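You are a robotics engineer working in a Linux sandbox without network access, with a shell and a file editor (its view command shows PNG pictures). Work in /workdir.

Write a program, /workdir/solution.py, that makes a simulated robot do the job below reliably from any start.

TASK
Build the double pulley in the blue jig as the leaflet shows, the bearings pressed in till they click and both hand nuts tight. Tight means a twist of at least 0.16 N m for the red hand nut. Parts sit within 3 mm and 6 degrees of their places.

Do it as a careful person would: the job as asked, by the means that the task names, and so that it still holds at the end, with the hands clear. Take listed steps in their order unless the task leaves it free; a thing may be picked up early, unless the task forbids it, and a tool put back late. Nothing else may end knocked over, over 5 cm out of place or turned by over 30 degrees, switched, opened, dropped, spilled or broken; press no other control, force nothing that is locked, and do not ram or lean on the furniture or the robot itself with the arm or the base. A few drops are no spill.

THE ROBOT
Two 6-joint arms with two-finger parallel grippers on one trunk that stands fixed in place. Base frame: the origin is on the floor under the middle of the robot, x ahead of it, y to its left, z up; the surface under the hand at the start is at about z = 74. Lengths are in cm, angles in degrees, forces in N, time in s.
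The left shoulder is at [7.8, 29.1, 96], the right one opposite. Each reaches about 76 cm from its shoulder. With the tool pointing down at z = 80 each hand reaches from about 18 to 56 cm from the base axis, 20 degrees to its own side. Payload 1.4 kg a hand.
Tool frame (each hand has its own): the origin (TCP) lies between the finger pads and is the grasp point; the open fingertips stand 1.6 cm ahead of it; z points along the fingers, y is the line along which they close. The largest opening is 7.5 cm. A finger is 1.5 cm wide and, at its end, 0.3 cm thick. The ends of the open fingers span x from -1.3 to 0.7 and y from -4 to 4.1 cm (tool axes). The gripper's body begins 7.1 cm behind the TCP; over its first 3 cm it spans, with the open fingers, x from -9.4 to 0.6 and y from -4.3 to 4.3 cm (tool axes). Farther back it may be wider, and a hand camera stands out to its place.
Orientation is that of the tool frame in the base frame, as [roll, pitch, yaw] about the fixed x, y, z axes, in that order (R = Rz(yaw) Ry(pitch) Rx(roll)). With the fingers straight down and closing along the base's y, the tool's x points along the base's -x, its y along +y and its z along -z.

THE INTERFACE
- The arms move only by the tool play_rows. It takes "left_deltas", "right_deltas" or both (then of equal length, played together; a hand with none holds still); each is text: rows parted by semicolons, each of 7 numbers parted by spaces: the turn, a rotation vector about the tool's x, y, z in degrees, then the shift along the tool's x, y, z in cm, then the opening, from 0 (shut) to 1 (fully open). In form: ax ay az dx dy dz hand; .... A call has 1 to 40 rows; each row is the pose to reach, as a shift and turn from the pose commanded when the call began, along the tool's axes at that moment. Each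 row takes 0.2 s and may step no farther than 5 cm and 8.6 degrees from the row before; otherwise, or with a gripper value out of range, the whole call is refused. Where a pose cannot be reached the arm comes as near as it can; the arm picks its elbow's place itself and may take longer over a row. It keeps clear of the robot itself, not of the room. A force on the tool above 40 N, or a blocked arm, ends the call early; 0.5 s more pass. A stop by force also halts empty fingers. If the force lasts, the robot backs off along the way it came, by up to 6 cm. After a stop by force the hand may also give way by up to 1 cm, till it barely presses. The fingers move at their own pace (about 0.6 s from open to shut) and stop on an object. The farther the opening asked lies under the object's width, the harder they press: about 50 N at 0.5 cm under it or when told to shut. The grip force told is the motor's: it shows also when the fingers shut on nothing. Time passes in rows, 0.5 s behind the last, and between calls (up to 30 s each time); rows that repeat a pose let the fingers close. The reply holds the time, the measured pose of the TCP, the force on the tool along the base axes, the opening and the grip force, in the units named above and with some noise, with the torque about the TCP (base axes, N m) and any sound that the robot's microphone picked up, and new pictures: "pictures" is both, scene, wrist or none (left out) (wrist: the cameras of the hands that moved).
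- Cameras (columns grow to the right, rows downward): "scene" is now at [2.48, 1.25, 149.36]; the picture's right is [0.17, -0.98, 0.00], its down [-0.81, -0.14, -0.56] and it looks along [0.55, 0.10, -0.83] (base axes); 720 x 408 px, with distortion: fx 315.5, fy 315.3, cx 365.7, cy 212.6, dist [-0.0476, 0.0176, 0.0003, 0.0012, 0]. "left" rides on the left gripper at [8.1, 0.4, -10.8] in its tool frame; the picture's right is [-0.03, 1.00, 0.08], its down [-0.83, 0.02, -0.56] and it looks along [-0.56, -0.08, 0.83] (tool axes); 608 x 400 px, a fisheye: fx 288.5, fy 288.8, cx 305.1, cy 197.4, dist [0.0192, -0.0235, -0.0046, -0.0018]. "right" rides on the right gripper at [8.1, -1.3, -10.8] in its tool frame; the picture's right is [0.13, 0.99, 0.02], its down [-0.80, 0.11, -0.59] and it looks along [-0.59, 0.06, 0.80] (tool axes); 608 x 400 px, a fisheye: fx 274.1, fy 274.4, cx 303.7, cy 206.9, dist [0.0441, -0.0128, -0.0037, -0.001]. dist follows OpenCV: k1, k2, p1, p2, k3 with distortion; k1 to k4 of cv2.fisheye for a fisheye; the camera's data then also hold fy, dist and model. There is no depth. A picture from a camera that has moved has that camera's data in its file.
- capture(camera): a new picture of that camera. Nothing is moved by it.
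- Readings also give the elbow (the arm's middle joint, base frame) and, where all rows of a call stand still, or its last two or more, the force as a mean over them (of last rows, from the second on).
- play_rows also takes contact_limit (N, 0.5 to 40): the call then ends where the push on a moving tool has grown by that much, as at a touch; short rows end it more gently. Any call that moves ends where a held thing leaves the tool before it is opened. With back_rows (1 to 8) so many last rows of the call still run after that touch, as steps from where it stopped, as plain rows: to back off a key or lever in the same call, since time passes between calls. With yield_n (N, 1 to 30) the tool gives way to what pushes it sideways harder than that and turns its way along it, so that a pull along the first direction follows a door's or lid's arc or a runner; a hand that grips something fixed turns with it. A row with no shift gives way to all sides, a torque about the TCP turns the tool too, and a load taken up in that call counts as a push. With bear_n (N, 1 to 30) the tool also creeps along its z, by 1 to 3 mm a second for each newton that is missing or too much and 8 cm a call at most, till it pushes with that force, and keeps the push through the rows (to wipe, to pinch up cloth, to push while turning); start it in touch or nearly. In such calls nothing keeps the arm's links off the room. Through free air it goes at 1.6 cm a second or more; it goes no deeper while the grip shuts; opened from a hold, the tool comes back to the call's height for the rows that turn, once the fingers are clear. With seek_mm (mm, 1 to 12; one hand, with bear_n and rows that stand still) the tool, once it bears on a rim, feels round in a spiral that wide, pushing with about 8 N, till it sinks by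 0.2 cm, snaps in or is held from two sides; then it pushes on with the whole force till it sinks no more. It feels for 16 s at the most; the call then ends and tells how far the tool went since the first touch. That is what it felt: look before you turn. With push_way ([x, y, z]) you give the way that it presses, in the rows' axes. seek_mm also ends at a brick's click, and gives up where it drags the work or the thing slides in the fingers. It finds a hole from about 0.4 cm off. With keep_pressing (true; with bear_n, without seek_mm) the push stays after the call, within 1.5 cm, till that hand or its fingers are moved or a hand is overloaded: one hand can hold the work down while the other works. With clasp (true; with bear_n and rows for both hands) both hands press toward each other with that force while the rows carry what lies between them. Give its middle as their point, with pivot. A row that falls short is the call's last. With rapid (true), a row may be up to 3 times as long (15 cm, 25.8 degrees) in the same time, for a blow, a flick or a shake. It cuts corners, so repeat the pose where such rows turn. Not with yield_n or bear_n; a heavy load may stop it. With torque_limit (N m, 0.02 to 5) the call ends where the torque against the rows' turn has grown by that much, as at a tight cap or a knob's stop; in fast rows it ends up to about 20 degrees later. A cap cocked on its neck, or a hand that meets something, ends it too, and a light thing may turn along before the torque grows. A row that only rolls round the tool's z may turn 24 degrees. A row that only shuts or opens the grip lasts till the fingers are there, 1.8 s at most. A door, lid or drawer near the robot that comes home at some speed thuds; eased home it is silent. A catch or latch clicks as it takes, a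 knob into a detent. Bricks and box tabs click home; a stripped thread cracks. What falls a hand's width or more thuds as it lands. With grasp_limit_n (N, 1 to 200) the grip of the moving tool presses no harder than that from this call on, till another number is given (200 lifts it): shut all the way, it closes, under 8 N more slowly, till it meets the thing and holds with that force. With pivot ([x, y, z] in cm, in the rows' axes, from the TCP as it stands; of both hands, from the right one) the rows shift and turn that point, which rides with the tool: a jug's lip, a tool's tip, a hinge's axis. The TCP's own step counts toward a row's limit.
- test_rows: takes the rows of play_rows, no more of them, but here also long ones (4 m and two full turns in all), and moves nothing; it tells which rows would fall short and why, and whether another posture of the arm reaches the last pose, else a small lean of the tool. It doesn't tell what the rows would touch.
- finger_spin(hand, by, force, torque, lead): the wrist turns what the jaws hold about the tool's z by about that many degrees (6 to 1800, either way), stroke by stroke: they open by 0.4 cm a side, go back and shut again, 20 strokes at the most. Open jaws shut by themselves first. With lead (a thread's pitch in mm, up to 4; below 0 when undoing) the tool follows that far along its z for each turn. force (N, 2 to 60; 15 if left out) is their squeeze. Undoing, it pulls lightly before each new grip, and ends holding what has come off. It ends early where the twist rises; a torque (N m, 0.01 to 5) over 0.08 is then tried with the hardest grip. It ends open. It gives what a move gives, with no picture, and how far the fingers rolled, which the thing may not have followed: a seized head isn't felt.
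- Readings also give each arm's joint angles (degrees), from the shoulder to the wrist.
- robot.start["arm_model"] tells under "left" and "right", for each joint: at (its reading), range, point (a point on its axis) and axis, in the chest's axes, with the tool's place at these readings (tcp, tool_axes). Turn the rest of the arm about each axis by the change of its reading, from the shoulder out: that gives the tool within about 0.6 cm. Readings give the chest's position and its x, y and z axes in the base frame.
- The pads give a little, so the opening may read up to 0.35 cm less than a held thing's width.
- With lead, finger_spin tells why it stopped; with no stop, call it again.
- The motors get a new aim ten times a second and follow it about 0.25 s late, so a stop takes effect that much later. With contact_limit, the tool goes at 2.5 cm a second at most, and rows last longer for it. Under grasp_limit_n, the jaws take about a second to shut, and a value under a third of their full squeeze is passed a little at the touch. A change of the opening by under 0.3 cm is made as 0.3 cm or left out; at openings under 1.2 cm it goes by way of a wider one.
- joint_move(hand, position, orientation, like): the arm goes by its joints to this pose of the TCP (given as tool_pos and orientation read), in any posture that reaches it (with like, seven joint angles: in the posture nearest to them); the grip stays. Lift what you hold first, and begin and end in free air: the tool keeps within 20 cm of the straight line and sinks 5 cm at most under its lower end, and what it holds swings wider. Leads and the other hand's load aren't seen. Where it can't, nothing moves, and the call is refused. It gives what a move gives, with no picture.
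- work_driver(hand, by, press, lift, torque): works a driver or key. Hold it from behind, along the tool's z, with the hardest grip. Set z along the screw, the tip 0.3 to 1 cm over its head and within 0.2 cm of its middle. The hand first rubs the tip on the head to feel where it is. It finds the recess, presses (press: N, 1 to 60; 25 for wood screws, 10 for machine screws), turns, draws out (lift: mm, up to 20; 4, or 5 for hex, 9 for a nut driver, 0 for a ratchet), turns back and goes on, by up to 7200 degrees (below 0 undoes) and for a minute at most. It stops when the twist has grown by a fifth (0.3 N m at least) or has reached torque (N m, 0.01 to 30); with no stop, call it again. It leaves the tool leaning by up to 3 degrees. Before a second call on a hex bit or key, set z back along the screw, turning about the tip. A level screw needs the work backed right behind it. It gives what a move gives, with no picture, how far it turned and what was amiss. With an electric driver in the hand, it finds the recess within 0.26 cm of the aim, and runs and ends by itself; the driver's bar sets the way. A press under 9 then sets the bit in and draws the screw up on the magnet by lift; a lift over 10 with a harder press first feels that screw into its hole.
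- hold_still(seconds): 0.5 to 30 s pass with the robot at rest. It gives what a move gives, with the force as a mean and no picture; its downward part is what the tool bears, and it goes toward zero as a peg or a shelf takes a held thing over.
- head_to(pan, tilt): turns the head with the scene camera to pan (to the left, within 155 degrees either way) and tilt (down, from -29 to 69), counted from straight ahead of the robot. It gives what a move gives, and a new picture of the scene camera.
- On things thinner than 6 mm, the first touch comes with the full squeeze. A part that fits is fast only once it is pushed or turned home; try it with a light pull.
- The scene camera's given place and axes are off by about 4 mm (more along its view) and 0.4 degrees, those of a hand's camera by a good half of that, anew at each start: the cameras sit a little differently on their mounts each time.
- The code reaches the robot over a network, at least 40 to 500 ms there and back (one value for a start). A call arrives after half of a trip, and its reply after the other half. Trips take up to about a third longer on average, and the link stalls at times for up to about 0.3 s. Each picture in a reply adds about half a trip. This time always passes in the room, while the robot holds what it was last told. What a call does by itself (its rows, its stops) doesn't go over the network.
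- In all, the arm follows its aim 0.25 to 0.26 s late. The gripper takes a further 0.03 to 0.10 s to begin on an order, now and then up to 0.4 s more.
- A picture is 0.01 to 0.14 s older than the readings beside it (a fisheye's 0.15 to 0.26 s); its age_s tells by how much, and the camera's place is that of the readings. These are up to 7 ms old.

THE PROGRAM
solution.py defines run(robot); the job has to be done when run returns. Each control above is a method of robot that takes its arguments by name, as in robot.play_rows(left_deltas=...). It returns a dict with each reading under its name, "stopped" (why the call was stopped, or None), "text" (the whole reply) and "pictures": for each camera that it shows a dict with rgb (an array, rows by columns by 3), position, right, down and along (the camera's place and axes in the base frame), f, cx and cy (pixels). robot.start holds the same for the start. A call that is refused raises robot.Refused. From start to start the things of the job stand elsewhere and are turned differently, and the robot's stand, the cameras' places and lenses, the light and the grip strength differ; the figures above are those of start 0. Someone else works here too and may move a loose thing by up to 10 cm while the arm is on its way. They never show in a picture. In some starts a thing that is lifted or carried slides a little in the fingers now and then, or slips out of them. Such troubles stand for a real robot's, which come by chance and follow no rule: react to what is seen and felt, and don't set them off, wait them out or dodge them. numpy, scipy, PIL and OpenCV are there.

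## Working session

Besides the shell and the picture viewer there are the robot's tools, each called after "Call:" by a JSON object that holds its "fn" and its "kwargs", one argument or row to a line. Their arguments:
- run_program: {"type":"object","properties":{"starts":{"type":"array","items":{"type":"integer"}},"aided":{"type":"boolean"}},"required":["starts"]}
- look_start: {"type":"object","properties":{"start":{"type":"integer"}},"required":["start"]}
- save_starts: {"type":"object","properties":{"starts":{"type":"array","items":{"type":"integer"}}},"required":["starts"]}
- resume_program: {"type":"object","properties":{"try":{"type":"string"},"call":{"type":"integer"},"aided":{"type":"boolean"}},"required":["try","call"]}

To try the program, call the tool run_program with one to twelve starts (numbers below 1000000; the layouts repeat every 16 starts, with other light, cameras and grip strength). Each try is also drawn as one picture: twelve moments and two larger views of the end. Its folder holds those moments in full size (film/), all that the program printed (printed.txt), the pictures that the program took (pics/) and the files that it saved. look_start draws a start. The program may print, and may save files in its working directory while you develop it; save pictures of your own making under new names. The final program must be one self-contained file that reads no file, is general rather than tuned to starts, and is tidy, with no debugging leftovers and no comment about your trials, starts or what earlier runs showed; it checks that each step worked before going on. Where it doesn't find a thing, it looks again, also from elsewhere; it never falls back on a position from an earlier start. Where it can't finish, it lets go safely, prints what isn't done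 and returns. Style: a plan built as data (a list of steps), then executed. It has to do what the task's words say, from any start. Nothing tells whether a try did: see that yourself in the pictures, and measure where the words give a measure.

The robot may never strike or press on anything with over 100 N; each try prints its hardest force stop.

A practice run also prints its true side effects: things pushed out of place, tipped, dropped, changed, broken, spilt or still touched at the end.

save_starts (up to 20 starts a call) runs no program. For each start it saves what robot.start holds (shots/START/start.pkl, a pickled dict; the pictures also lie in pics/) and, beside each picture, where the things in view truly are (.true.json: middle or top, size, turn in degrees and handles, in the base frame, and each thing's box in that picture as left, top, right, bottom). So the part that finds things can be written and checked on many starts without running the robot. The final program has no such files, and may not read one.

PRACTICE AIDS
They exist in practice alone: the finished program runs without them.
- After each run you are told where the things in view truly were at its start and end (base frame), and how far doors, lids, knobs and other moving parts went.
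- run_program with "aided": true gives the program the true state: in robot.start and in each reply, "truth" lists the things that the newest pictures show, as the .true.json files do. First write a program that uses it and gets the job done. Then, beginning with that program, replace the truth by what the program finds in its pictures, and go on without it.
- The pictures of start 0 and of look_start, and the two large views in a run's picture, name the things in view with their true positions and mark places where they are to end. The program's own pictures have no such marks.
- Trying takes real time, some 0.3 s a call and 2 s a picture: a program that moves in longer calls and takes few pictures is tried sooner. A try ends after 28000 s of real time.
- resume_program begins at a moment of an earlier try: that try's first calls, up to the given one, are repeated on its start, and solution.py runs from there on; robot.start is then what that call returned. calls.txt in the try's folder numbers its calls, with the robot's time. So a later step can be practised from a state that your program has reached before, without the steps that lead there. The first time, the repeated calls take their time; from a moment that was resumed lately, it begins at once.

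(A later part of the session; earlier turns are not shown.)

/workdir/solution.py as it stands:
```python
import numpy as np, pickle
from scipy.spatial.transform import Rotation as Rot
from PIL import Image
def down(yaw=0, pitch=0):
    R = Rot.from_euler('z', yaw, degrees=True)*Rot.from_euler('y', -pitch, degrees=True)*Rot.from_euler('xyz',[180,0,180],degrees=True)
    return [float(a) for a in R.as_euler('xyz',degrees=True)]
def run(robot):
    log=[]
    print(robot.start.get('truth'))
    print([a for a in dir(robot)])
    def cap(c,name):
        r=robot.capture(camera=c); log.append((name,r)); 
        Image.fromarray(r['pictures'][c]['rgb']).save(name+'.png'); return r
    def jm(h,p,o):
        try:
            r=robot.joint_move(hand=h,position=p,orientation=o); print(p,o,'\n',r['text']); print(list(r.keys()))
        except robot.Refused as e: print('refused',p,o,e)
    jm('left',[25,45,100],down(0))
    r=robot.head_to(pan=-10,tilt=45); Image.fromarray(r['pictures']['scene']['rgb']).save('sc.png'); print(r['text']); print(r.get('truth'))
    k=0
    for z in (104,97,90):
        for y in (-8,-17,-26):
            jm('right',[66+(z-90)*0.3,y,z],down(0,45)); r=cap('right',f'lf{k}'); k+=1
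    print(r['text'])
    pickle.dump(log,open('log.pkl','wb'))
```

```bash
cd /workdir && ls -R runs/003_start3 | head -80; head -c 7000 runs/003_start3/printed.txt | tail -c 4500; cat runs/003_start3/calls.txt; grep refused runs/003_start3/printed.txt
```

```text
runs/003_start3:
calls.txt
film
film.png
lf0.png
lf1.png
lf2.png
lf3.png
lf4.png
lf5.png
lf6.png
lf7.png
lf8.png
log.pkl
pics
printed.txt
sc.png
solution.py

runs/003_start3/film:
00_0s.png
01_0s.png
02_3s.png
03_3s.png
04_3s.png
05_9s.png
06_9s.png
07_14s.png
08_14s.png
09_14s.png
10_15s.png
11_15s.png

runs/003_start3/pics:
000_left.json
000_left.png
000_right.json
000_right.png
000_scene.json
000_scene.png
002_scene.json
002_scene.png
004_right.json
004_right.png
006_right.json
006_right.png
008_right.json
008_right.png
010_right.json
010_right.png
012_right.json
012_right.png
015_right.json
015_right.png
017_right.json
017_right.png
019_right.json
019_right.png
022_right.json
022_right.png
t angles: [-32.6, 1.8, 0.0, 98.5, 79.4, 90.6, -32.4]
left_elbow: [8.41, 31.49, 122.39]
right_tool_pos: [26.26, -46.17, 101.21]
right_orientation: [-178.8, 0.1, 179.8]
right_wrist_force: [0.2, 0.5, -0.9]
right_moment: [-0.02, -0.01, -0.01]
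right_opening: 7.5
right_grasp_force: 0.1
right_joint angles: [-32.7, 4.6, 0.0, 92.4, 82.2, 91.0, -32.6]
right_elbow: [9.49, -32.19, 122.31]
chest position: [-0.0, 0.0, 95.98]
chest axes: [[1.0, 0.0001, 0.0], [-0.0001, 1.0, 0.0], [0.0, 0.0, 1.0]]
head pan, tilt: [5.7, 56.6]
['stopped', 'text', 'clock', 'left_tool_pos', 'left_orientation', 'left_wrist_force', 'left_moment', 'left_opening', 'left_grasp_force', 'left_joint angles', 'left_elbow', 'right_tool_pos', 'right_orientation', 'right_wrist_force', 'right_moment', 'right_opening', 'right_grasp_force', 'right_joint angles', 'right_elbow', 'chest position', 'chest axes', 'head pan, tilt', 'truth', 'pictures']
clock: 3.0
left_tool_pos: [25.11, 45.18, 99.93]
left_orientation: [179.4, -0.3, -179.9]
left_wrist_force: [-3.0, -1.6, -2.5]
left_moment: [0.08, -0.04, 0.02]
left_opening: 7.5
left_grasp_force: 0.0
left_joint angles: [-32.5, 1.6, 0.0, 98.6, 79.7, 90.6, -32.4]
left_elbow: [8.31, 31.51, 122.4]
right_tool_pos: [26.26, -46.19, 101.21]
right_orientation: [-178.8, 0.1, 179.8]
right_wrist_force: [0.1, -0.1, -0.8]
right_moment: [0.03, -0.02, 0.0]
right_opening: 7.5
right_grasp_force: 0.1
right_joint angles: [-32.8, 4.6, 0.0, 92.4, 82.2, 91.0, -32.6]
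right_elbow: [9.49, -32.19, 122.31]
chest position: [-0.0, 0.0, 95.98]
chest axes: [[1.0, 0.0, 0.0], [0.0, 1.0, 0.0], [0.0, 0.0, 1.0]]
head pan, tilt: [-9.9, 45.0]
[{'name': 'studded side plate', 'centre': [65.0, -10.1, 77.8], 'size': [13.7, 4.3, 6.3], 'yaw': -63.0, 'tilt': 0, 'foot_top_z': [74.6, 81.0]}, {'name': 'orange cable guard', 'centre': [36.4, 13.8, 76.7], 'size': [1.4, 4.1, 4.1], 'yaw': -152.0, 'tilt': 0, 'foot_top_z': [74.6, 78.7]}, {'name': 'drilled side plate', 'centre': [64.2, -33.1, 76.0], 'size': [13.7, 4.3, 0.4], 'yaw': 95.0, 'tilt': 0, 'foot_top_z': [75.8, 76.2]}, {'name': 'brass bush', 'centre': [50.3, 13.5, 75.7], 'size': [2.6, 2.6, 2.1], 'yaw': 149.0, 'tilt': 0, 'foot_top_z': [74.7, 76.8]}, {'name': 'black pulley wheel', 'centre': [53.3, -27.6, 75.7], 'size': [6.9, 6.9, 2.2], 'yaw': 138.0, 'tilt': 0, 'foot_top_z': [74.6, 76.8]}, {'name': 'white spacer', 'centre': [38.5, 0.4, 75.1], 'size': [1.9, 1.9, 1.0], 'yaw': -28.0, 'tilt': 0, 'foot_top_z': [74.6, 75.6]}, {'name': 'brass bush', 'centre': [47.0, 8.6, 75.7], 'size': [2.6, 2.6, 2.1], 'yaw': 109.0, 'tilt': 0, 'foot_top_z': [74.7, 76.8]}, {'name': 'black pulley wheel', 'centre': [49.2, -36.7, 75.7], 'size': [6.9, 6.9, 2.2], 'yaw': 53.0, 'tilt': 0, 'foot_top_z': [74.6, 76.8]}, {'name': 'white spacer', 'centre': [35.8, -20.0, 75.1], 'size': [1.9, 1.9, 1.0], 'yaw': -123.0, 'tilt': 0, 'foot_top_z': [74.6, 75.6]}, {'name': 'ball bearing', 'centre': [33.7, 23.0, 75.1], 'size': [2.6, 2.6, 1.0], 'yaw': -160.0, 'tilt': 0, 'foot_top_z': [74.6, 75.6]}, {'name': 'red hand nut', 'centre': [46.5, 22.5, 75.8], 'size': [3.8, 4.0, 2.4], 'yaw': -73.0, 'tilt': 0, 'foot_top_z': [74.6, 77.0]}, {'name': 'ball bearing', 'centre': [44.4, -8.5, 75.1], 'size': [2.6, 2.6, 1.0], 'yaw': 109.0, 'tilt': 0, 'foot_top_z': [74.6, 75.6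]}, {'name': 'red hand nut', 'centre': [39.4, -24.6, 75.8], 'size': [3.8, 4.0, 2.4], 'yaw': 55.0, 'tilt': 0, 'foot_top_z': [74.6, 77.0]}, {'name': 'yellow weight plate', 'centre': [39.4, 72.8, 78.3], 'size': [5.8, 5.8, 0.8], 'yaw': 1.0, 'tilt': 90, 'foot_top_z': [75.1, 81.6]}, {'name': 'red weight plate', 'centre': [39.3, 77.2, 80.2], 'size': [9.6, 9.6, 1.1], 'yaw': 1.0, 'tilt': 90, 'foot_top_z': [74.8, 85.6]}, {'name': 'blue weight plate', 'centre': [39.3, 81.6, 79.1], 'size': [7.4, 7.4, 0.9], 'yaw': 1.0, 'tilt': 90, 'foot_top_z': [75.0, 83.3]}]
refused [70.2, -8, 104] [180.0, 45.00000000000003, 180.0] it found no way there; nothing moved
refused [70.2, -17, 104] [180.0, 45.00000000000003, 180.0] it found no way there; nothing moved
refused [70.2, -26, 104] [180.0, 45.00000000000003, 180.0] it found no way there; nothing moved
refused [68.1, -8, 97] [180.0, 45.00000000000003, 180.0] it found no way there; nothing moved
refused [68.1, -17, 97] [180.0, 45.00000000000003, 180.0] it found no way there; nothing moved
[68.1, -26, 97] [180.0, 45.00000000000003, 180.0] 
 clock: 9.2
left_tool_pos: [25.1, 45.22, 99.93]
left_orientation: [179.4, -0.2, -179.8]
left_wrist_force: [0.3, 0.6, -0.3]
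left_moment: [0.05, -0.02, 0.03]
left_op1 1.6 s joint_move
2 3.0 s head_to
3 3.8 s capture
4 4.7 s capture
5 5.5 s capture
6 6.3 s capture
7 7.1 s capture
8 9.2 s joint_move
9 9.5 s capture
10 10.9 s joint_move
11 11.2 s capture
12 12.7 s joint_move
13 12.9 s capture
14 14.2 s joint_move
15 14.5 s capture
refused [70.2, -8, 104] [180.0, 45.00000000000003, 180.0] it found no way there; nothing moved
refused [70.2, -17, 104] [180.0, 45.00000000000003, 180.0] it found no way there; nothing moved
refused [70.2, -26, 104] [180.0, 45.00000000000003, 180.0] it found no way there; nothing moved
refused [68.1, -8, 97] [180.0, 45.00000000000003, 180.0] it found no way there; nothing moved
refused [68.1, -17, 97] [180.0, 45.00000000000003, 180.0] it found no way there; nothing moved
```

View /workdir/runs/003_start3/film.png

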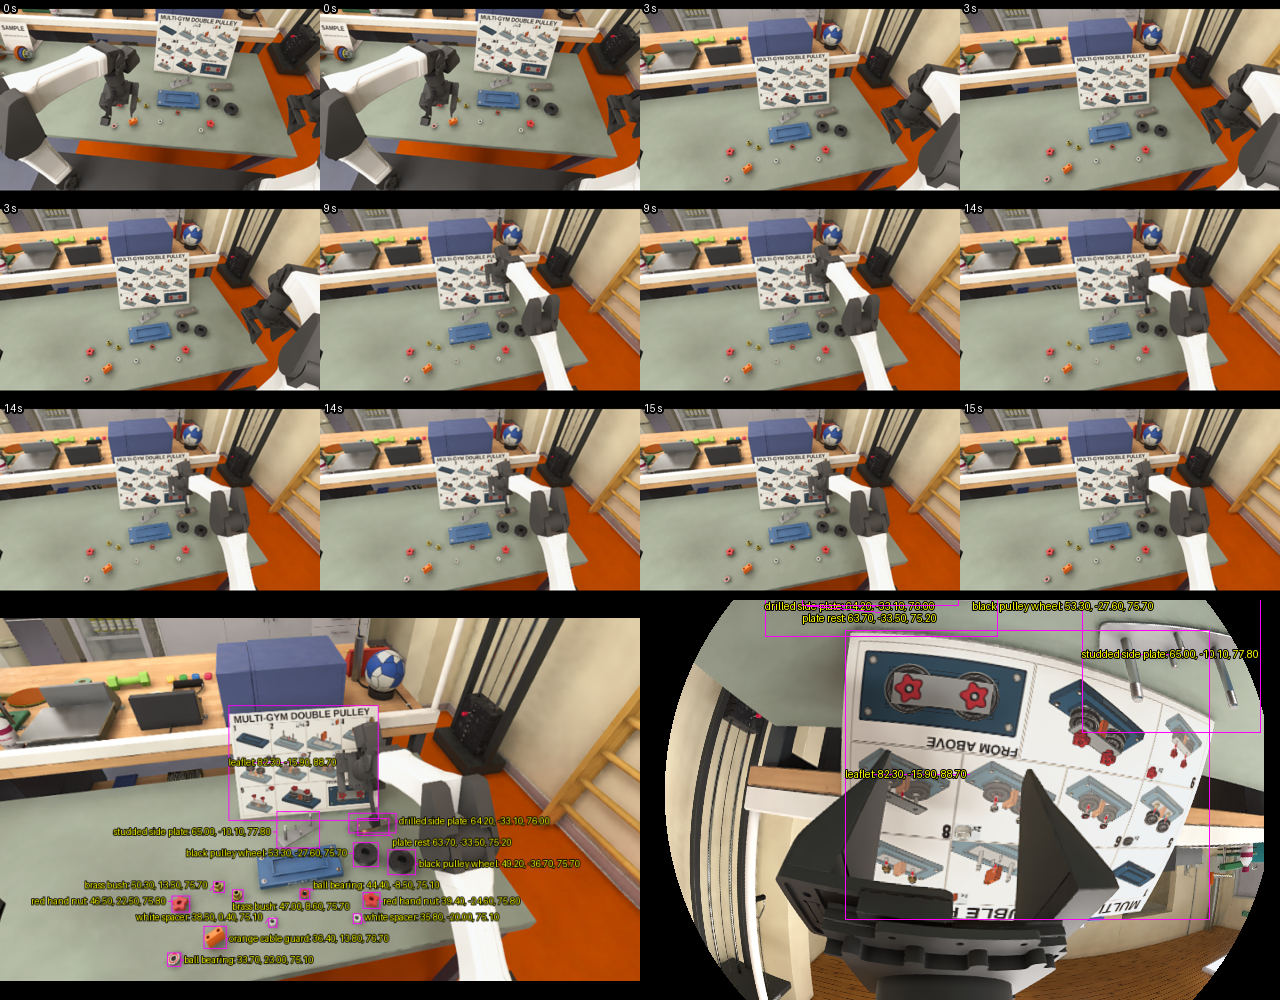

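```bash
cd /workdir && python3 -c "
from PIL import Image
import numpy as np
ims=[Image.open(f'runs/003_start3/lf{k}.png').rotate(180).resize((1216,800),Image.LANCZOS) for k in (5,6,7)]
for k,i in enumerate(ims): i.save(f'dev/v{k}.png')
Image.open('runs/003_start3/sc.png').crop((250,90,440,240)).resize((1330,1050),Image.LANCZOS).save('dev/v3.png')
"
```

```text
(no output)
```

View /workdir/dev/v0.png

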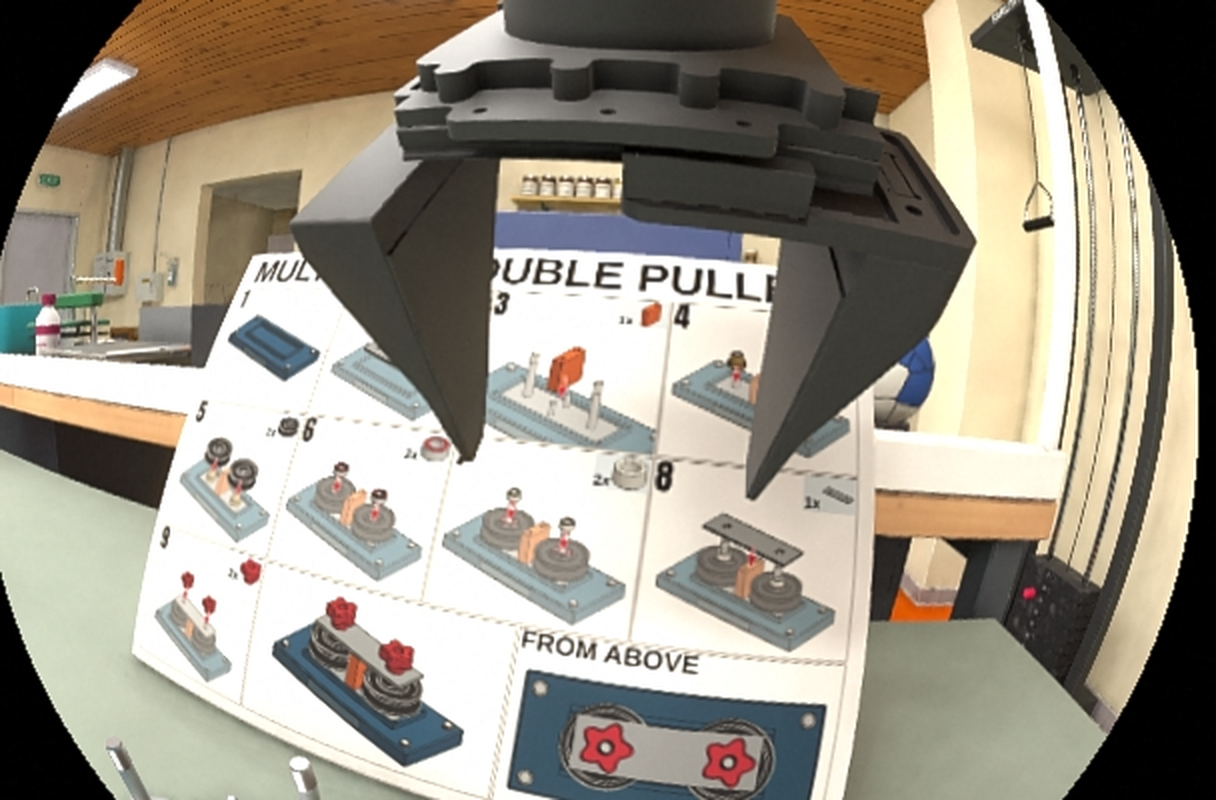

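View /workdir/dev/v1.png

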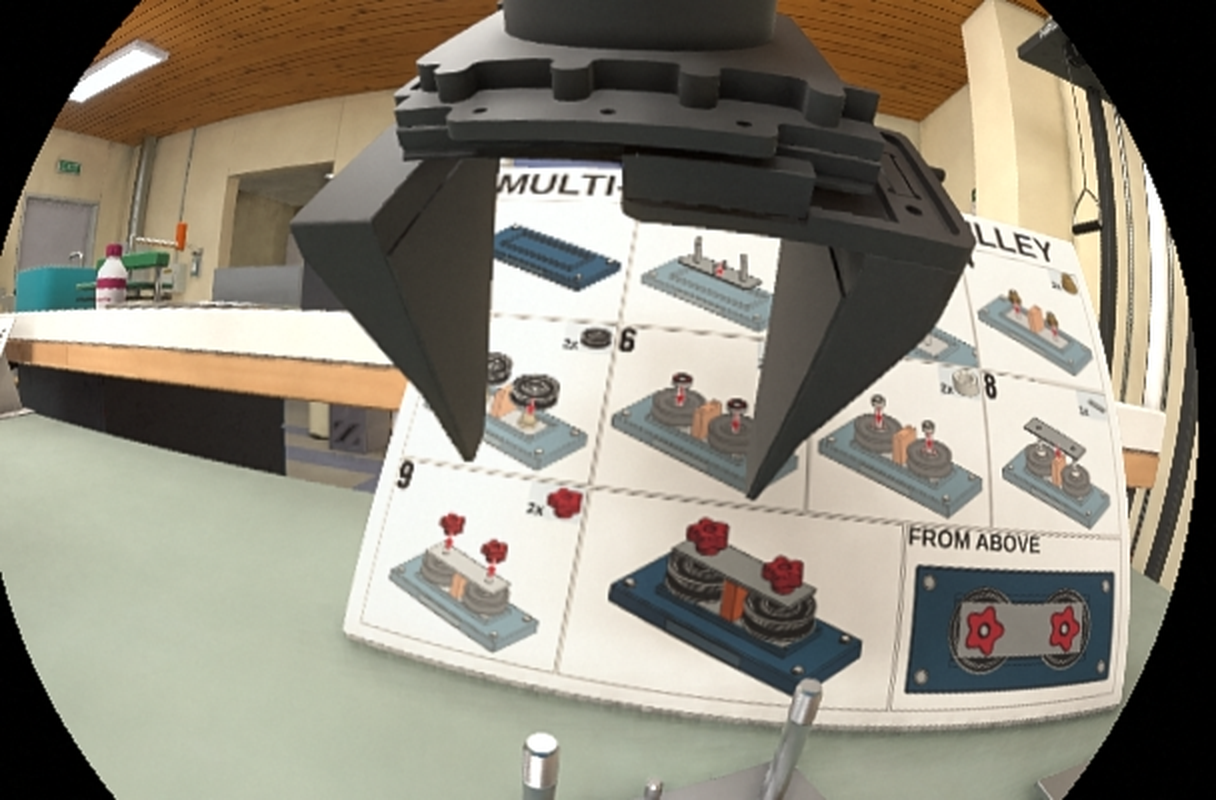

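View /workdir/dev/v3.png

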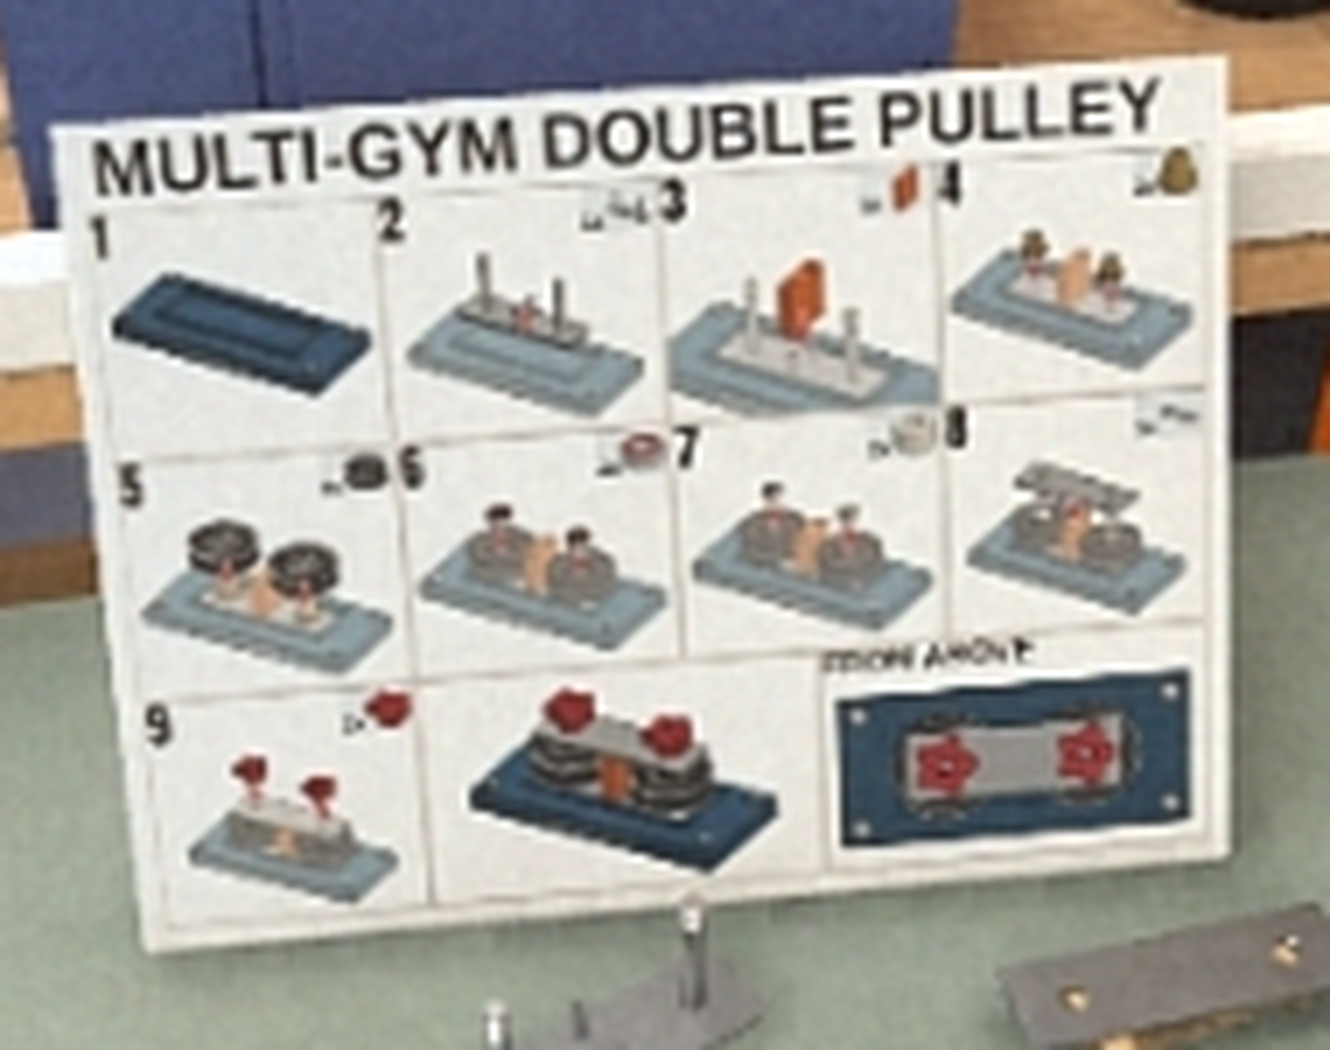

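Call:
{"fn": "save_starts", "kwargs": {
  "starts": [16,17,18,19,20,21,22,23,24,25,26,27,28,29,30,31,35,51,67,1003]
}}

```text
shots/16: start.pkl, pics/000_scene.true.json, pics/000_right.true.json, pics/000_left.true.json
shots/17: start.pkl, pics/000_scene.true.json, pics/000_right.true.json, pics/000_left.true.json
shots/18: start.pkl, pics/000_scene.true.json, pics/000_right.true.json, pics/000_left.true.json
shots/19: start.pkl, pics/000_scene.true.json, pics/000_right.true.json, pics/000_left.true.json
shots/20: start.pkl, pics/000_scene.true.json, pics/000_right.true.json, pics/000_left.true.json
shots/21: start.pkl, pics/000_scene.true.json, pics/000_right.true.json, pics/000_left.true.json
shots/22: start.pkl, pics/000_scene.true.json, pics/000_right.true.json, pics/000_left.true.json
shots/23: start.pkl, pics/000_scene.true.json, pics/000_right.true.json, pics/000_left.true.json
shots/24: start.pkl, pics/000_scene.true.json, pics/000_right.true.json, pics/000_left.true.json
shots/25: start.pkl, pics/000_scene.true.json, pics/000_right.true.json, pics/000_left.true.json
shots/26: start.pkl, pics/000_scene.true.json, pics/000_right.true.json, pics/000_left.true.json
shots/27: start.pkl, pics/000_scene.true.json, pics/000_right.true.json, pics/000_left.true.json
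shots/28: start.pkl, pics/000_scene.true.json, pics/000_right.true.json, pics/000_left.true.json
shots/29: start.pkl, pics/000_scene.true.json, pics/000_right.true.json, pics/000_left.true.json
shots/30: start.pkl, pics/000_scene.true.json, pics/000_right.true.json, pics/000_left.true.json
shots/31: start.pkl, pics/000_scene.true.json, pics/000_right.true.json, pics/000_left.true.json
shots/35: start.pkl, pics/000_scene.true.json, pics/000_right.true.json, pics/000_left.true.json
shots/51: start.pkl, pics/000_scene.true.json, pics/000_right.true.json, pics/000_left.true.json
shots/67: start.pkl, pics/000_scene.true.json, pics/000_right.true.json, pics/000_left.true.json
shots/1003: start.pkl, pics/000_scene.true.json, pics/000_right.true.json, pics/000_left.true.json
```

```bash
cd /workdir && cat > dev/lay2.py <<'E'
import json,pickle,numpy as np
from PIL import Image
for s in (3,19,35,51,67,1003,10,26):
    t=json.load(open(f'shots/{s}/pics/000_scene.true.json'))
    print('---',s, ' | '.join(f"{th['name'][:6]} {th['centre']} {th['yaw']:.0f} {th['tilt']} {th['size'][0]}" for th in t['things'][:13]))
print()
for s in range(32):
    t=json.load(open(f'shots/{s}/pics/000_scene.true.json'))
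    o=[]
    for th in t['things'][:13]:
        c=np.array(th['centre'][:2]); d=min(np.hypot(*(c-[6,30])),np.hypot(*(c-[6,-30])))
        if d>54: o.append(f"{th['name'][:8]} {d:.0f}")
        if th['tilt']!=0: o.append('TILT '+th['name'])
    print(s,t['things'][0]['size'],o)
E
python3 dev/lay2.py
```

```text
--- 3 studde [65.0, -10.1, 77.8] -63 0 13.7 | orange [36.4, 13.8, 76.7] -152 0 1.4 | drille [64.2, -33.1, 76.0] 95 0 13.7 | brass  [50.3, 13.5, 75.7] 149 0 2.6 | black  [53.3, -27.6, 75.7] 138 0 6.9 | white  [38.5, 0.4, 75.1] -28 0 1.9 | brass  [47.0, 8.6, 75.7] 109 0 2.6 | black  [49.2, -36.7, 75.7] 53 0 6.9 | white  [35.8, -20.0, 75.1] -123 0 1.9 | ball b [33.7, 23.0, 75.1] -160 0 2.6 | red ha [46.5, 22.5, 75.8] -73 0 3.8 | ball b [44.4, -8.5, 75.1] 109 0 2.6 | red ha [39.4, -24.6, 75.8] 55 0 3.8
--- 19 studde [65.0, -10.1, 77.8] -63 0 13.7 | orange [36.4, 13.8, 76.7] -152 0 1.4 | drille [64.2, -33.1, 76.0] 95 0 13.7 | brass  [50.3, 13.5, 75.7] 149 0 2.6 | black  [53.3, -27.6, 75.7] 138 0 6.9 | white  [38.5, 0.4, 75.1] -28 0 1.9 | brass  [47.0, 8.6, 75.7] 109 0 2.6 | black  [49.2, -36.7, 75.7] 53 0 6.9 | white  [35.8, -20.0, 75.1] -123 0 1.9 | ball b [33.7, 23.0, 75.1] -160 0 2.6 | red ha [46.5, 22.5, 75.8] -73 0 3.8 | ball b [44.4, -8.5, 75.1] 109 0 2.6 | red ha [39.4, -24.6, 75.8] 55 0 3.8
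--- 35 studde [65.0, -10.1, 77.8] -63 0 13.7 | orange [36.4, 13.8, 76.7] -152 0 1.4 | drille [64.2, -33.1, 76.0] 95 0 13.7 | brass  [50.3, 13.5, 75.7] 149 0 2.6 | black  [53.3, -27.6, 75.7] 138 0 6.9 | white  [38.5, 0.4, 75.1] -28 0 1.9 | brass  [47.0, 8.6, 75.7] 109 0 2.6 | black  [49.2, -36.7, 75.7] 53 0 6.9 | white  [35.8, -20.0, 75.1] -123 0 1.9 | ball b [33.7, 23.0, 75.1] -160 0 2.6 | red ha [46.5, 22.5, 75.8] -73 0 3.8 | ball b [44.4, -8.5, 75.1] 109 0 2.6 | red ha [39.4, -24.6, 75.8] 55 0 3.8
--- 51 studde [65.0, -10.1, 77.8] -63 0 13.7 | orange [36.4, 13.8, 76.7] -152 0 1.4 | drille [64.2, -33.1, 76.0] 95 0 13.7 | brass  [50.3, 13.5, 75.7] 149 0 2.6 | black  [53.3, -27.6, 75.7] 138 0 6.9 | white  [38.5, 0.4, 75.1] -28 0 1.9 | brass  [47.0, 8.6, 75.7] 109 0 2.6 | black  [49.2, -36.7, 75.7] 53 0 6.9 | white  [35.8, -20.0, 75.1] -123 0 1.9 | ball b [33.7, 23.0, 75.1] -160 0 2.6 | red ha [46.5, 22.5, 75.8] -73 0 3.8 | ball b [44.4, -8.5, 75.1] 109 0 2.6 | red ha [39.4, -24.6, 75.8] 55 0 3.8
--- 67 studde [65.0, -10.1, 77.8] -63 0 13.7 | orange [36.4, 13.8, 76.7] -152 0 1.4 | drille [64.2, -33.1, 76.0] 95 0 13.7 | brass  [50.3, 13.5, 75.7] 149 0 2.6 | black  [53.3, -27.6, 75.7] 138 0 6.9 | white  [38.5, 0.4, 75.1] -28 0 1.9 | brass  [47.0, 8.6, 75.7] 109 0 2.6 | black  [49.2, -36.7, 75.7] 53 0 6.9 | white  [35.8, -20.0, 75.1] -123 0 1.9 | ball b [33.7, 23.0, 75.1] -160 0 2.6 | red ha [46.5, 22.5, 75.8] -73 0 3.8 | ball b [44.4, -8.5, 75.1] 109 0 2.6 | red ha [39.4, -24.6, 75.8] 55 0 3.8
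--- 1003 studde [57.1, 7.8, 76.6] 115 0 13.1 | orange [59.4, -3.6, 75.5] -4 0 1.3 | drille [54.7, -36.1, 75.0] 88 0 13.1 | brass  [37.6, -11.3, 74.6] -126 0 2.4 | black  [58.5, 23.3, 74.6] -76 0 6.5 | white  [34.7, 10.1, 74.1] -59 0 1.8 | brass  [62.4, 0.0, 74.6] 11 0 2.4 | black  [26.1, -42.2, 74.6] -22 0 6.5 | white  [31.3, -14.9, 74.1] -64 0 1.8 | ball b [34.7, -5.1, 74.1] 136 0 2.4 | red ha [49.4, 24.1, 74.7] -70 0 3.6 | ball b [47.7, -36.0, 74.1] 120 0 2.4 | red ha [28.7, -34.1, 74.7] 132 0 3.6
--- 10 studde [71.2, 2.0, 76.3] 64 0 13.5 | orange [35.3, -33.8, 75.2] 55 0 1.3 | drille [52.0, -45.6, 74.6] -43 0 13.5 | brass  [44.9, -32.0, 74.2] 1 0 2.5 | black  [61.6, 21.4, 74.2] 39 0 6.7 | white  [44.0, 23.9, 73.6] -79 0 1.8 | brass  [46.1, 17.5, 74.2] -35 0 2.5 | black  [40.3, -53.2, 74.2] 40 0 6.7 | white  [61.1, -50.1, 73.6] -151 0 1.8 | ball b [51.2, 21.7, 73.6] -159 0 2.5 | red ha [42.8, -37.3, 74.3] 31 0 3.7 | ball b [67.1, -17.0, 73.6] 151 0 2.5 | red ha [37.9, -8.9, 74.3] 174 0 3.7
--- 26 studde [71.2, 2.0, 76.3] 64 0 13.5 | orange [35.3, -33.8, 75.2] 55 0 1.3 | drille [52.0, -45.6, 74.6] -43 0 13.5 | brass  [44.9, -32.0, 74.2] 1 0 2.5 | black  [61.6, 21.4, 74.2] 39 0 6.7 | white  [44.0, 23.9, 73.6] -79 0 1.8 | brass  [46.1, 17.5, 74.2] -35 0 2.5 | black  [40.3, -53.2, 74.2] 40 0 6.7 | white  [61.1, -50.1, 73.6] -151 0 1.8 | ball b [51.2, 21.7, 73.6] -159 0 2.5 | red ha [42.8, -37.3, 74.3] 31 0 3.7 | ball b [67.1, -17.0, 73.6] 151 0 2.5 | red ha [37.9, -8.9, 74.3] 174 0 3.7

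0 [13.8, 4.3, 6.3] ['black pu 54', 'ball bea 56', 'red hand 61']
1 [13.5, 4.2, 6.2] ['studded  63', 'orange c 61', 'drilled  59', 'white sp 59']
2 [13.8, 4.3, 6.3] ['ball bea 56', 'ball bea 58']
3 [13.7, 4.3, 6.3] ['studded  62', 'drilled  58']
4 [13.8, 4.3, 6.4] ['studded  55', 'black pu 65', 'brass bu 59', 'red hand 57']
5 [13.1, 4.1, 6.0] ['studded  59', 'orange c 56', 'ball bea 61']
6 [13.6, 4.3, 6.3] []
7 [13.6, 4.3, 6.3] ['studded  60', 'orange c 62', 'ball bea 58']
8 [12.9, 4.1, 6.0] ['studded  61', 'drilled  56', 'plate re 55']
9 [13.8, 4.3, 6.4] ['brass bu 59', 'white sp 59', 'ball bea 59']
10 [13.5, 4.2, 6.2] ['studded  71', 'black pu 56', 'white sp 59', 'ball bea 62']
11 [13.1, 4.1, 6.0] ['studded  56', 'orange c 60', 'brass bu 64']
12 [13.1, 4.1, 6.0] ['black pu 66']
13 [13.9, 4.4, 6.4] ['studded  57', 'drilled  62', 'black pu 63', 'black pu 64']
14 [13.5, 4.3, 6.2] ['drilled  57', 'black pu 58']
15 [13.1, 4.1, 6.0] ['drilled  59', 'brass bu 58']
16 [13.8, 4.3, 6.3] ['black pu 54', 'ball bea 56', 'red hand 61']
17 [13.5, 4.2, 6.2] ['studded  63', 'orange c 61', 'drilled  59', 'white sp 59']
18 [13.8, 4.3, 6.3] ['ball bea 56', 'ball bea 58']
19 [13.7, 4.3, 6.3] ['studded  62', 'drilled  58']
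20 [13.8, 4.3, 6.4] ['studded  55', 'black pu 65', 'brass bu 59', 'red hand 57']
21 [13.1, 4.1, 6.0] ['studded  59', 'orange c 56', 'ball bea 61']
22 [13.6, 4.3, 6.3] []
23 [13.6, 4.3, 6.3] ['studded  60', 'orange c 62', 'ball bea 58']
24 [12.9, 4.1, 6.0] ['studded  61', 'drilled  56', 'plate re 55']
25 [13.8, 4.3, 6.4] ['brass bu 59', 'white sp 59', 'ball bea 59']
26 [13.5, 4.2, 6.2] ['studded  71', 'black pu 56', 'white sp 59', 'ball bea 62']
27 [13.1, 4.1, 6.0] ['studded  56', 'orange c 60', 'brass bu 64']
28 [13.1, 4.1, 6.0] ['black pu 66']
29 [13.9, 4.4, 6.4] ['studded  57', 'drilled  62', 'black pu 63', 'black pu 64']
30 [13.5, 4.3, 6.2] ['drilled  57', 'black pu 58']
31 [13.1, 4.1, 6.0] ['drilled  59', 'brass bu 58']
```

```bash
cd /workdir && cat > dev/kin.py <<'E'
import pickle,numpy as np
from scipy.spatial.transform import Rotation as Rot
np.set_printoptions(precision=3,suppress=True,linewidth=160)
def rot(a,deg):
    return Rot.from_rotvec(np.asarray(a,float)*np.radians(deg)).as_matrix()
class Kin:
    def __init__(s,m,chest):
        s.idx=[i for i in range(7) if np.linalg.norm(m['axis'][i])>0.5]
        s.q0=np.array(m['at'])[s.idx]; s.rng=np.array(m['range'])[s.idx]
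        s.P=np.array(m['point'])[s.idx]+chest; s.A=np.array(m['axis'])[s.idx]; s.A/=np.linalg.norm(s.A,axis=1)[:,None]
        s.p0=np.array(m['tcp'])+chest; s.R0=Rot.from_matrix(np.array(m['tool_axes']).T).as_matrix()
    def fk(s,q):
        R=np.eye(3);t=np.zeros(3);P=[];A=[]
        for i in range(6):
            P.append(R@s.P[i]+t);A.append(R@s.A[i])
            Q=rot(s.A[i],q[i]-s.q0[i]); t=t+R@(s.P[i]-Q@s.P[i]); R=R@Q
        return R@s.p0+t,R@s.R0,np.array(P),np.array(A)
    def ik(s,p,R,q=None):
        q=s.q0.copy() if q is None else q.copy()
        for it in range(60):
            pc,Rc,P,A=s.fk(q)
            e=np.r_[p-pc,20*Rot.from_matrix(R@Rc.T).as_rotvec()]
            if np.linalg.norm(e)<1e-2: break
            J=np.vstack([np.cross(A,pc-P).T,20*A.T])
            dq=np.degrees(np.linalg.solve(J.T@J+1*np.eye(6),J.T@e)); m=np.abs(dq).max()
            if m>20: dq*=20/m
            q=np.clip(q+dq,s.rng[:,0],s.rng[:,1])
        return q,np.linalg.norm(e)
def tool(yaw,pitch): return rot([0,0,1],yaw)@rot([0,1,0],-pitch)@np.diag([-1.,1,-1])
if __name__=='__main__':
  for st in (0,1):
    d=pickle.load(open(f'shots/{st}/start.pkl','rb'))
    for h in ('left','right'):
        k=Kin(d['arm_model'][h],np.array(d['chest position']))
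        p,R,P,A=k.fk([0,0,90,90,90,0]); print(h,p);print(R);print(np.c_[P,A])
  for pitch in (0,10,20,30,40,50,60):
    o=[]
    for z in (75.5,79,83,88):
        best=0
        for r in np.arange(40,80,0.5):
            q,e=k.ik(np.array([6+r,-30,z]),tool(0,pitch))
            if e<0.05: best=r;qb=q
        o.append(best)
    print(pitch,o,qb)
E
python3 dev/kin.py
```

```text
left [ 28.118  29.998 104.349]
[[-1. -0.  0.]
 [-0.  1. -0.]
 [-0. -0. -1.]]
[[  6.02   30.     91.89    0.      0.     -1.   ]
 [  8.024  29.996  95.98    0.      1.      0.   ]
 [  8.022  29.999 122.376   0.      1.     -0.   ]
 [ 32.524  29.996 128.382   0.      1.     -0.   ]
 [ 36.473  29.997 120.985   1.     -0.      0.   ]
 [ 32.521  30.    117.452  -0.      0.      1.   ]]
right [ 28.121 -29.999 104.354]
[[-1. -0.  0.]
 [-0.  1. -0.]
 [-0. -0. -1.]]
[[  6.02  -30.     91.89    0.      0.      1.   ]
 [  8.022 -29.993  95.98   -0.      1.      0.   ]
 [  8.027 -29.996 122.377  -0.      1.      0.   ]
 [ 32.518 -29.996 128.384  -0.      1.     -0.   ]
 [ 36.47  -30.005 120.987  -1.     -0.     -0.   ]
 [ 32.521 -29.995 117.454   0.     -0.     -1.   ]]
left [ 28.114  30.003 104.371]
[[-1. -0.  0.]
 [-0.  1.  0.]
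 [-0.  0. -1.]]
[[  6.01   30.     91.91    0.      0.     -1.   ]
 [  8.014  29.997  96.      0.      1.      0.   ]
 [  8.008  29.992 122.402   0.      1.     -0.   ]
 [ 32.513  29.991 128.395   0.      1.     -0.   ]
 [ 36.464  29.994 121.003   1.     -0.     -0.   ]
 [ 32.514  29.994 117.465  -0.     -0.      1.   ]]
right [ 28.11  -29.995 104.366]
[[-1. -0. -0.]
 [-0.  1. -0.]
 [ 0. -0. -1.]]
[[  6.01  -30.     91.91    0.      0.      1.   ]
 [  8.006 -29.995  96.     -0.      1.      0.   ]
 [  8.013 -29.993 122.4    -0.      1.     -0.   ]
 [ 32.508 -29.994 128.394  -0.      1.     -0.   ]
 [ 36.462 -30.002 120.998  -1.     -0.      0.   ]
 [ 32.515 -29.995 117.463  -0.     -0.     -1.   ]]
0 [np.float64(49.0), np.float64(48.5), np.float64(48.0), np.float64(46.0)] [-0.01  62.795 31.908 85.286 89.996 -0.009]
10 [np.float64(53.0), np.float64(53.0), np.float64(52.0), np.float64(50.5)] [-0.009 65.444 25.802 78.726 89.996 -0.009]
20 [np.float64(57.5), np.float64(57.0), np.float64(56.5), np.float64(55.0)] [-0.009 67.503 22.52  69.949 89.995 -0.009]
30 [np.float64(61.5), np.float64(61.5), np.float64(60.5), np.float64(59.5)] [-0.009 69.407 21.224 59.346 89.994 -0.008]
40 [np.float64(65.5), np.float64(65.5), np.float64(65.0), np.float64(64.0)] [-0.009 75.124 13.802 51.036 89.994 -0.008]
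50 [np.float64(69.0), np.float64(69.0), np.float64(68.5), np.float64(68.0)] [-0.009 74.977 19.714 35.287 89.993 -0.007]
60 [np.float64(72.0), np.float64(72.0), np.float64(72.0), np.float64(71.5)] [-0.009 77.048 22.366 20.568 89.993 -0.006]
```

```bash
cd /workdir && cat > dev/base0.py <<'E'
import numpy as np, pickle, time
from scipy.spatial.transform import Rotation as Rot
from PIL import Image
np.set_printoptions(precision=2,suppress=True,linewidth=160)
def rot(a,deg): return Rot.from_rotvec(np.asarray(a,float)*np.radians(deg)).as_matrix()
def tool(yaw,pitch): return rot([0,0,1],yaw)@rot([0,1,0],-pitch)@np.diag([-1.,1,-1])
def eul(R): return [float(a) for a in Rot.from_matrix(R).as_euler('xyz',degrees=True)]
def mat(e): return Rot.from_euler('xyz',e,degrees=True).as_matrix()
BASE={'left':np.array([6,30.]),'right':np.array([6,-30.])}
def azim(h,p): d=np.array(p[:2])-BASE[h]; return np.degrees(np.arctan2(d[1],d[0]))
class Bot:
    def __init__(s,robot):
        s.robot=robot; s.r=robot.start; s.log=[]
        s.cmd={h:s.pose(h) for h in BASE}; s.open={h:1. for h in BASE}
    def pose(s,h): return np.array(s.r[h+'_tool_pos']),mat(s.r[h+'_orientation'])
    def jm(s,h,p,R):
        try:
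            s.r=s.robot.joint_move(hand=h,position=[float(a) for a in p],orientation=eul(R)); s.cmd[h]=(np.array(p,float),R); return True
        except s.robot.Refused as e: print('refused',p,e); return False
    def rows(s,h,poses,**kw):
        p0,R0=s.cmd[h]; txt=[]
        for p,R,o in poses:
            txt.append(' '.join(f'{v:.4f}' for v in [*Rot.from_matrix(R0.T@R).as_rotvec(degrees=True),*(R0.T@(p-p0)),o]))
        s.r=s.robot.play_rows(**{h+'_deltas':'; '.join(txt)},**kw)
        s.cmd[h]=(np.array(poses[-1][0]),poses[-1][1]); s.open[h]=poses[-1][2]
        if s.r['stopped']: print('STOP',s.r['stopped']); s.cmd[h]=s.pose(h)
        return s.r
    def move(s,h,p=None,R=None,o=None,step=3,n=None,hold=0,**kw):
        p0,R0=s.cmd[h]; p=p0 if p is None else np.array(p,float); R=R0 if R is None else R; o=s.open[h] if o is None else o
        rv=Rot.from_matrix(R0.T@R).as_rotvec()
        n=n or int(max(1,np.ceil(np.linalg.norm(p-p0)/step),np.ceil(np.degrees(np.linalg.norm(rv))/8)))
        return s.rows(h,[(p0+(p-p0)*t,R0@Rot.from_rotvec(rv*t).as_matrix(),o) for t in list(np.arange(1,n+1)/n)+[1]*hold],**kw)
    def cap(s,c,name):
        r=s.r=s.robot.capture(camera=c); s.log.append((name,r,dict(s.cmd))); return r
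    def st(s,h,tag=''):
        p,R=s.pose(h); print(tag,'t',s.r['clock'],'pos',p,'err',p-s.cmd[h][0],Rot.from_matrix(R@s.cmd[h][1].T).as_rotvec(degrees=True),'F',s.r[h+'_wrist_force'],'M',s.r[h+'_moment'],'op',s.r[h+'_opening'],s.r[h+'_grasp_force'])
    def save(s): pickle.dump(s.log,open('log.pkl','wb'))
E
cat > dev/e2.py <<'E'
def run(robot):
    b=Bot(robot); T=robot.start['truth']
    b.jm('right',[25,-50,98],tool(-30,0))
    items=[(t['name'].split()[-1]+str(i),t['centre'],t['foot_top_z'][1]) for i,t in enumerate(T[:13])]
    print(items)
    last=None
    for name,c,top in items+[('jig',[47,3,74],75)]:
        h='left' if c[1]>1 else 'right'
        if name in('spacer8','bush6','wheel7','nut10'): continue
        if last and last!=h: b.jm(last,[25,BASE[last][1]*5/3,98],tool(BASE[last][1],0))
        last=h
        a=azim(h,c); u=rot([0,0,1],a)[:,0]
        for k,(pitch,back,up) in enumerate(((10,0,8),(10,-2,2.5),(35,-2,3))):
            if b.jm(h,np.r_[c[:2],top+up]-u*back,tool(a,pitch)):
                b.cap(h,f'{name}_{k}'); b.st(h,name)
        b.move(h,b.cmd[h][0]+[0,0,8]-3*u)
    b.save()
E
cat dev/base0.py dev/e2.py > solution.py
```

```text
(no output)
```

Call:
{"fn": "run_program", "kwargs": {
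  "starts": [6],
  "aided": true
}}

```text
start 6: the program crashed; ended at 4 s after 3 calls; force stops 0; side effects: none; picture: runs/005_start6/film.png
truly, at the start (base frame, cm): studded side plate middle [54.4, 37.4, 76.4], turned -11.0 degrees; orange cable guard middle [33.5, 27.5, 75.3], turned -29.0 degrees; drilled side plate middle [51.9, -21.8, 74.6], turned -65.0 degrees; brass bush middle [46.6, 24.8, 74.3], turned -55.0 degrees; black pulley wheel middle [37.9, 35.9, 74.3], turned -4.0 degrees; white spacer middle [45.1, 19.1, 73.7], turned 48.0 degrees; brass bush middle [31.6, 13.5, 74.3], turned 45.0 degrees; black pulley wheel middle [39.2, -21.2, 74.3], turned 107.0 degrees; white spacer middle [36.8, -9.8, 73.7], turned -110.0 degrees; ball bearing middle [53.0, 8.4, 73.7], turned -149.0 degrees; red hand nut middle [32.4, -31.1, 74.4], turned -173.0 degrees; ball bearing middle [30.9, 8.7, 73.7], turned -105.0 degrees; red hand nut middle [33.0, 0.2, 74.4], turned 67.0 degrees; plate rest middle [52.2, -22.1, 73.8], turned -92.0 degrees
truly, at the end (base frame, cm): studded side plate middle [54.4, 37.4, 76.4], turned -11.0 degrees; orange cable guard middle [33.5, 27.5, 75.3], turned -29.0 degrees; drilled side plate middle [51.9, -21.8, 74.6], turned -65.0 degrees; brass bush middle [46.6, 24.8, 74.3], turned -55.0 degrees; black pulley wheel middle [37.9, 35.9, 74.3], turned -4.0 degrees; white spacer middle [45.1, 19.1, 73.7], turned 48.0 degrees; brass bush middle [31.6, 13.5, 74.3], turned 45.0 degrees; black pulley wheel middle [39.2, -21.2, 74.3], turned 107.0 degrees; white spacer middle [36.8, -9.8, 73.7], turned -110.0 degrees; ball bearing middle [53.0, 8.4, 73.7], turned -149.0 degrees; red hand nut middle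 [32.4, -31.1, 74.4], turned -173.0 degrees; ball bearing middle [30.9, 8.7, 73.7], turned -105.0 degrees; red hand nut middle [33.0, 0.2, 74.4], turned 67.0 degrees; leaflet middle [72.0, 3.9, 86.0], turned -99.0 degrees
[('plate0', [54.4, 37.4, 76.4], 79.5), ('guard1', [33.5, 27.5, 75.3], 77.3), ('plate2', [51.9, -21.8, 74.6], 74.8), ('bush3', [46.6, 24.8, 74.3], 75.3), ('wheel4', [37.9, 35.9, 74.3], 75.4), ('spacer5', [45.1, 19.1, 73.7], 74.2), ('bush6', [31.6, 13.5, 74.3], 75.3), ('wheel7', [39.2, -21.2, 74.3], 75.4), ('spacer8', [36.8, -9.8, 73.7], 74.2), ('bearing9', [53.0, 8.4, 73.7], 74.2), ('nut10', [32.4, -31.1, 74.4], 75.6), ('bearing11', [30.9, 8.7, 73.7], 74.2), ('nut12', [33.0, 0.2, 74.4], 75.6)]
Traceback (most recent call last):
  File "solution.py", line 52, in run
    b.cap(h,f'{name}_{k}'); b.st(h,name)
                            ~~~~^^^^^^^^
  File "solution.py", line 36, in st
    p,R=s.pose(h); print(tag,'t',s.r['clock'],'pos',p,'err',p-s.cmd[h][0],Rot.from_matrix(R@s.cmd[h][1].T).as_rotvec(degrees=True),'F',s.r[h+'_wrist_force'],'M',s.r[h+'_moment'],'op',s.r[h+'_opening'],s.r[h+'_grasp_force'])
        ~~~~~~^^^
  File "solution.py", line 15, in pose
    def pose(s,h): return np.array(s.r[h+'_tool_pos']),mat(s.r[h+'_orientation'])
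                                   ~~~^^^^^^^^^^^^^^^
KeyError: 'left_tool_pos'
```

```bash
cd /workdir && python3 - <<'E'
s=open('dev/base0.py').read()
s=s.replace("r=s.r=s.robot.capture(camera=c); s.log.append((name,r,dict(s.cmd))); return r","r=s.robot.capture(camera=c); r={**s.r,**r}; s.log.append((name,r,dict(s.cmd))); return r")
open('dev/base0.py','w').write(s)
E
cat dev/base0.py dev/e2.py > solution.py
```

```text
(no output)
```

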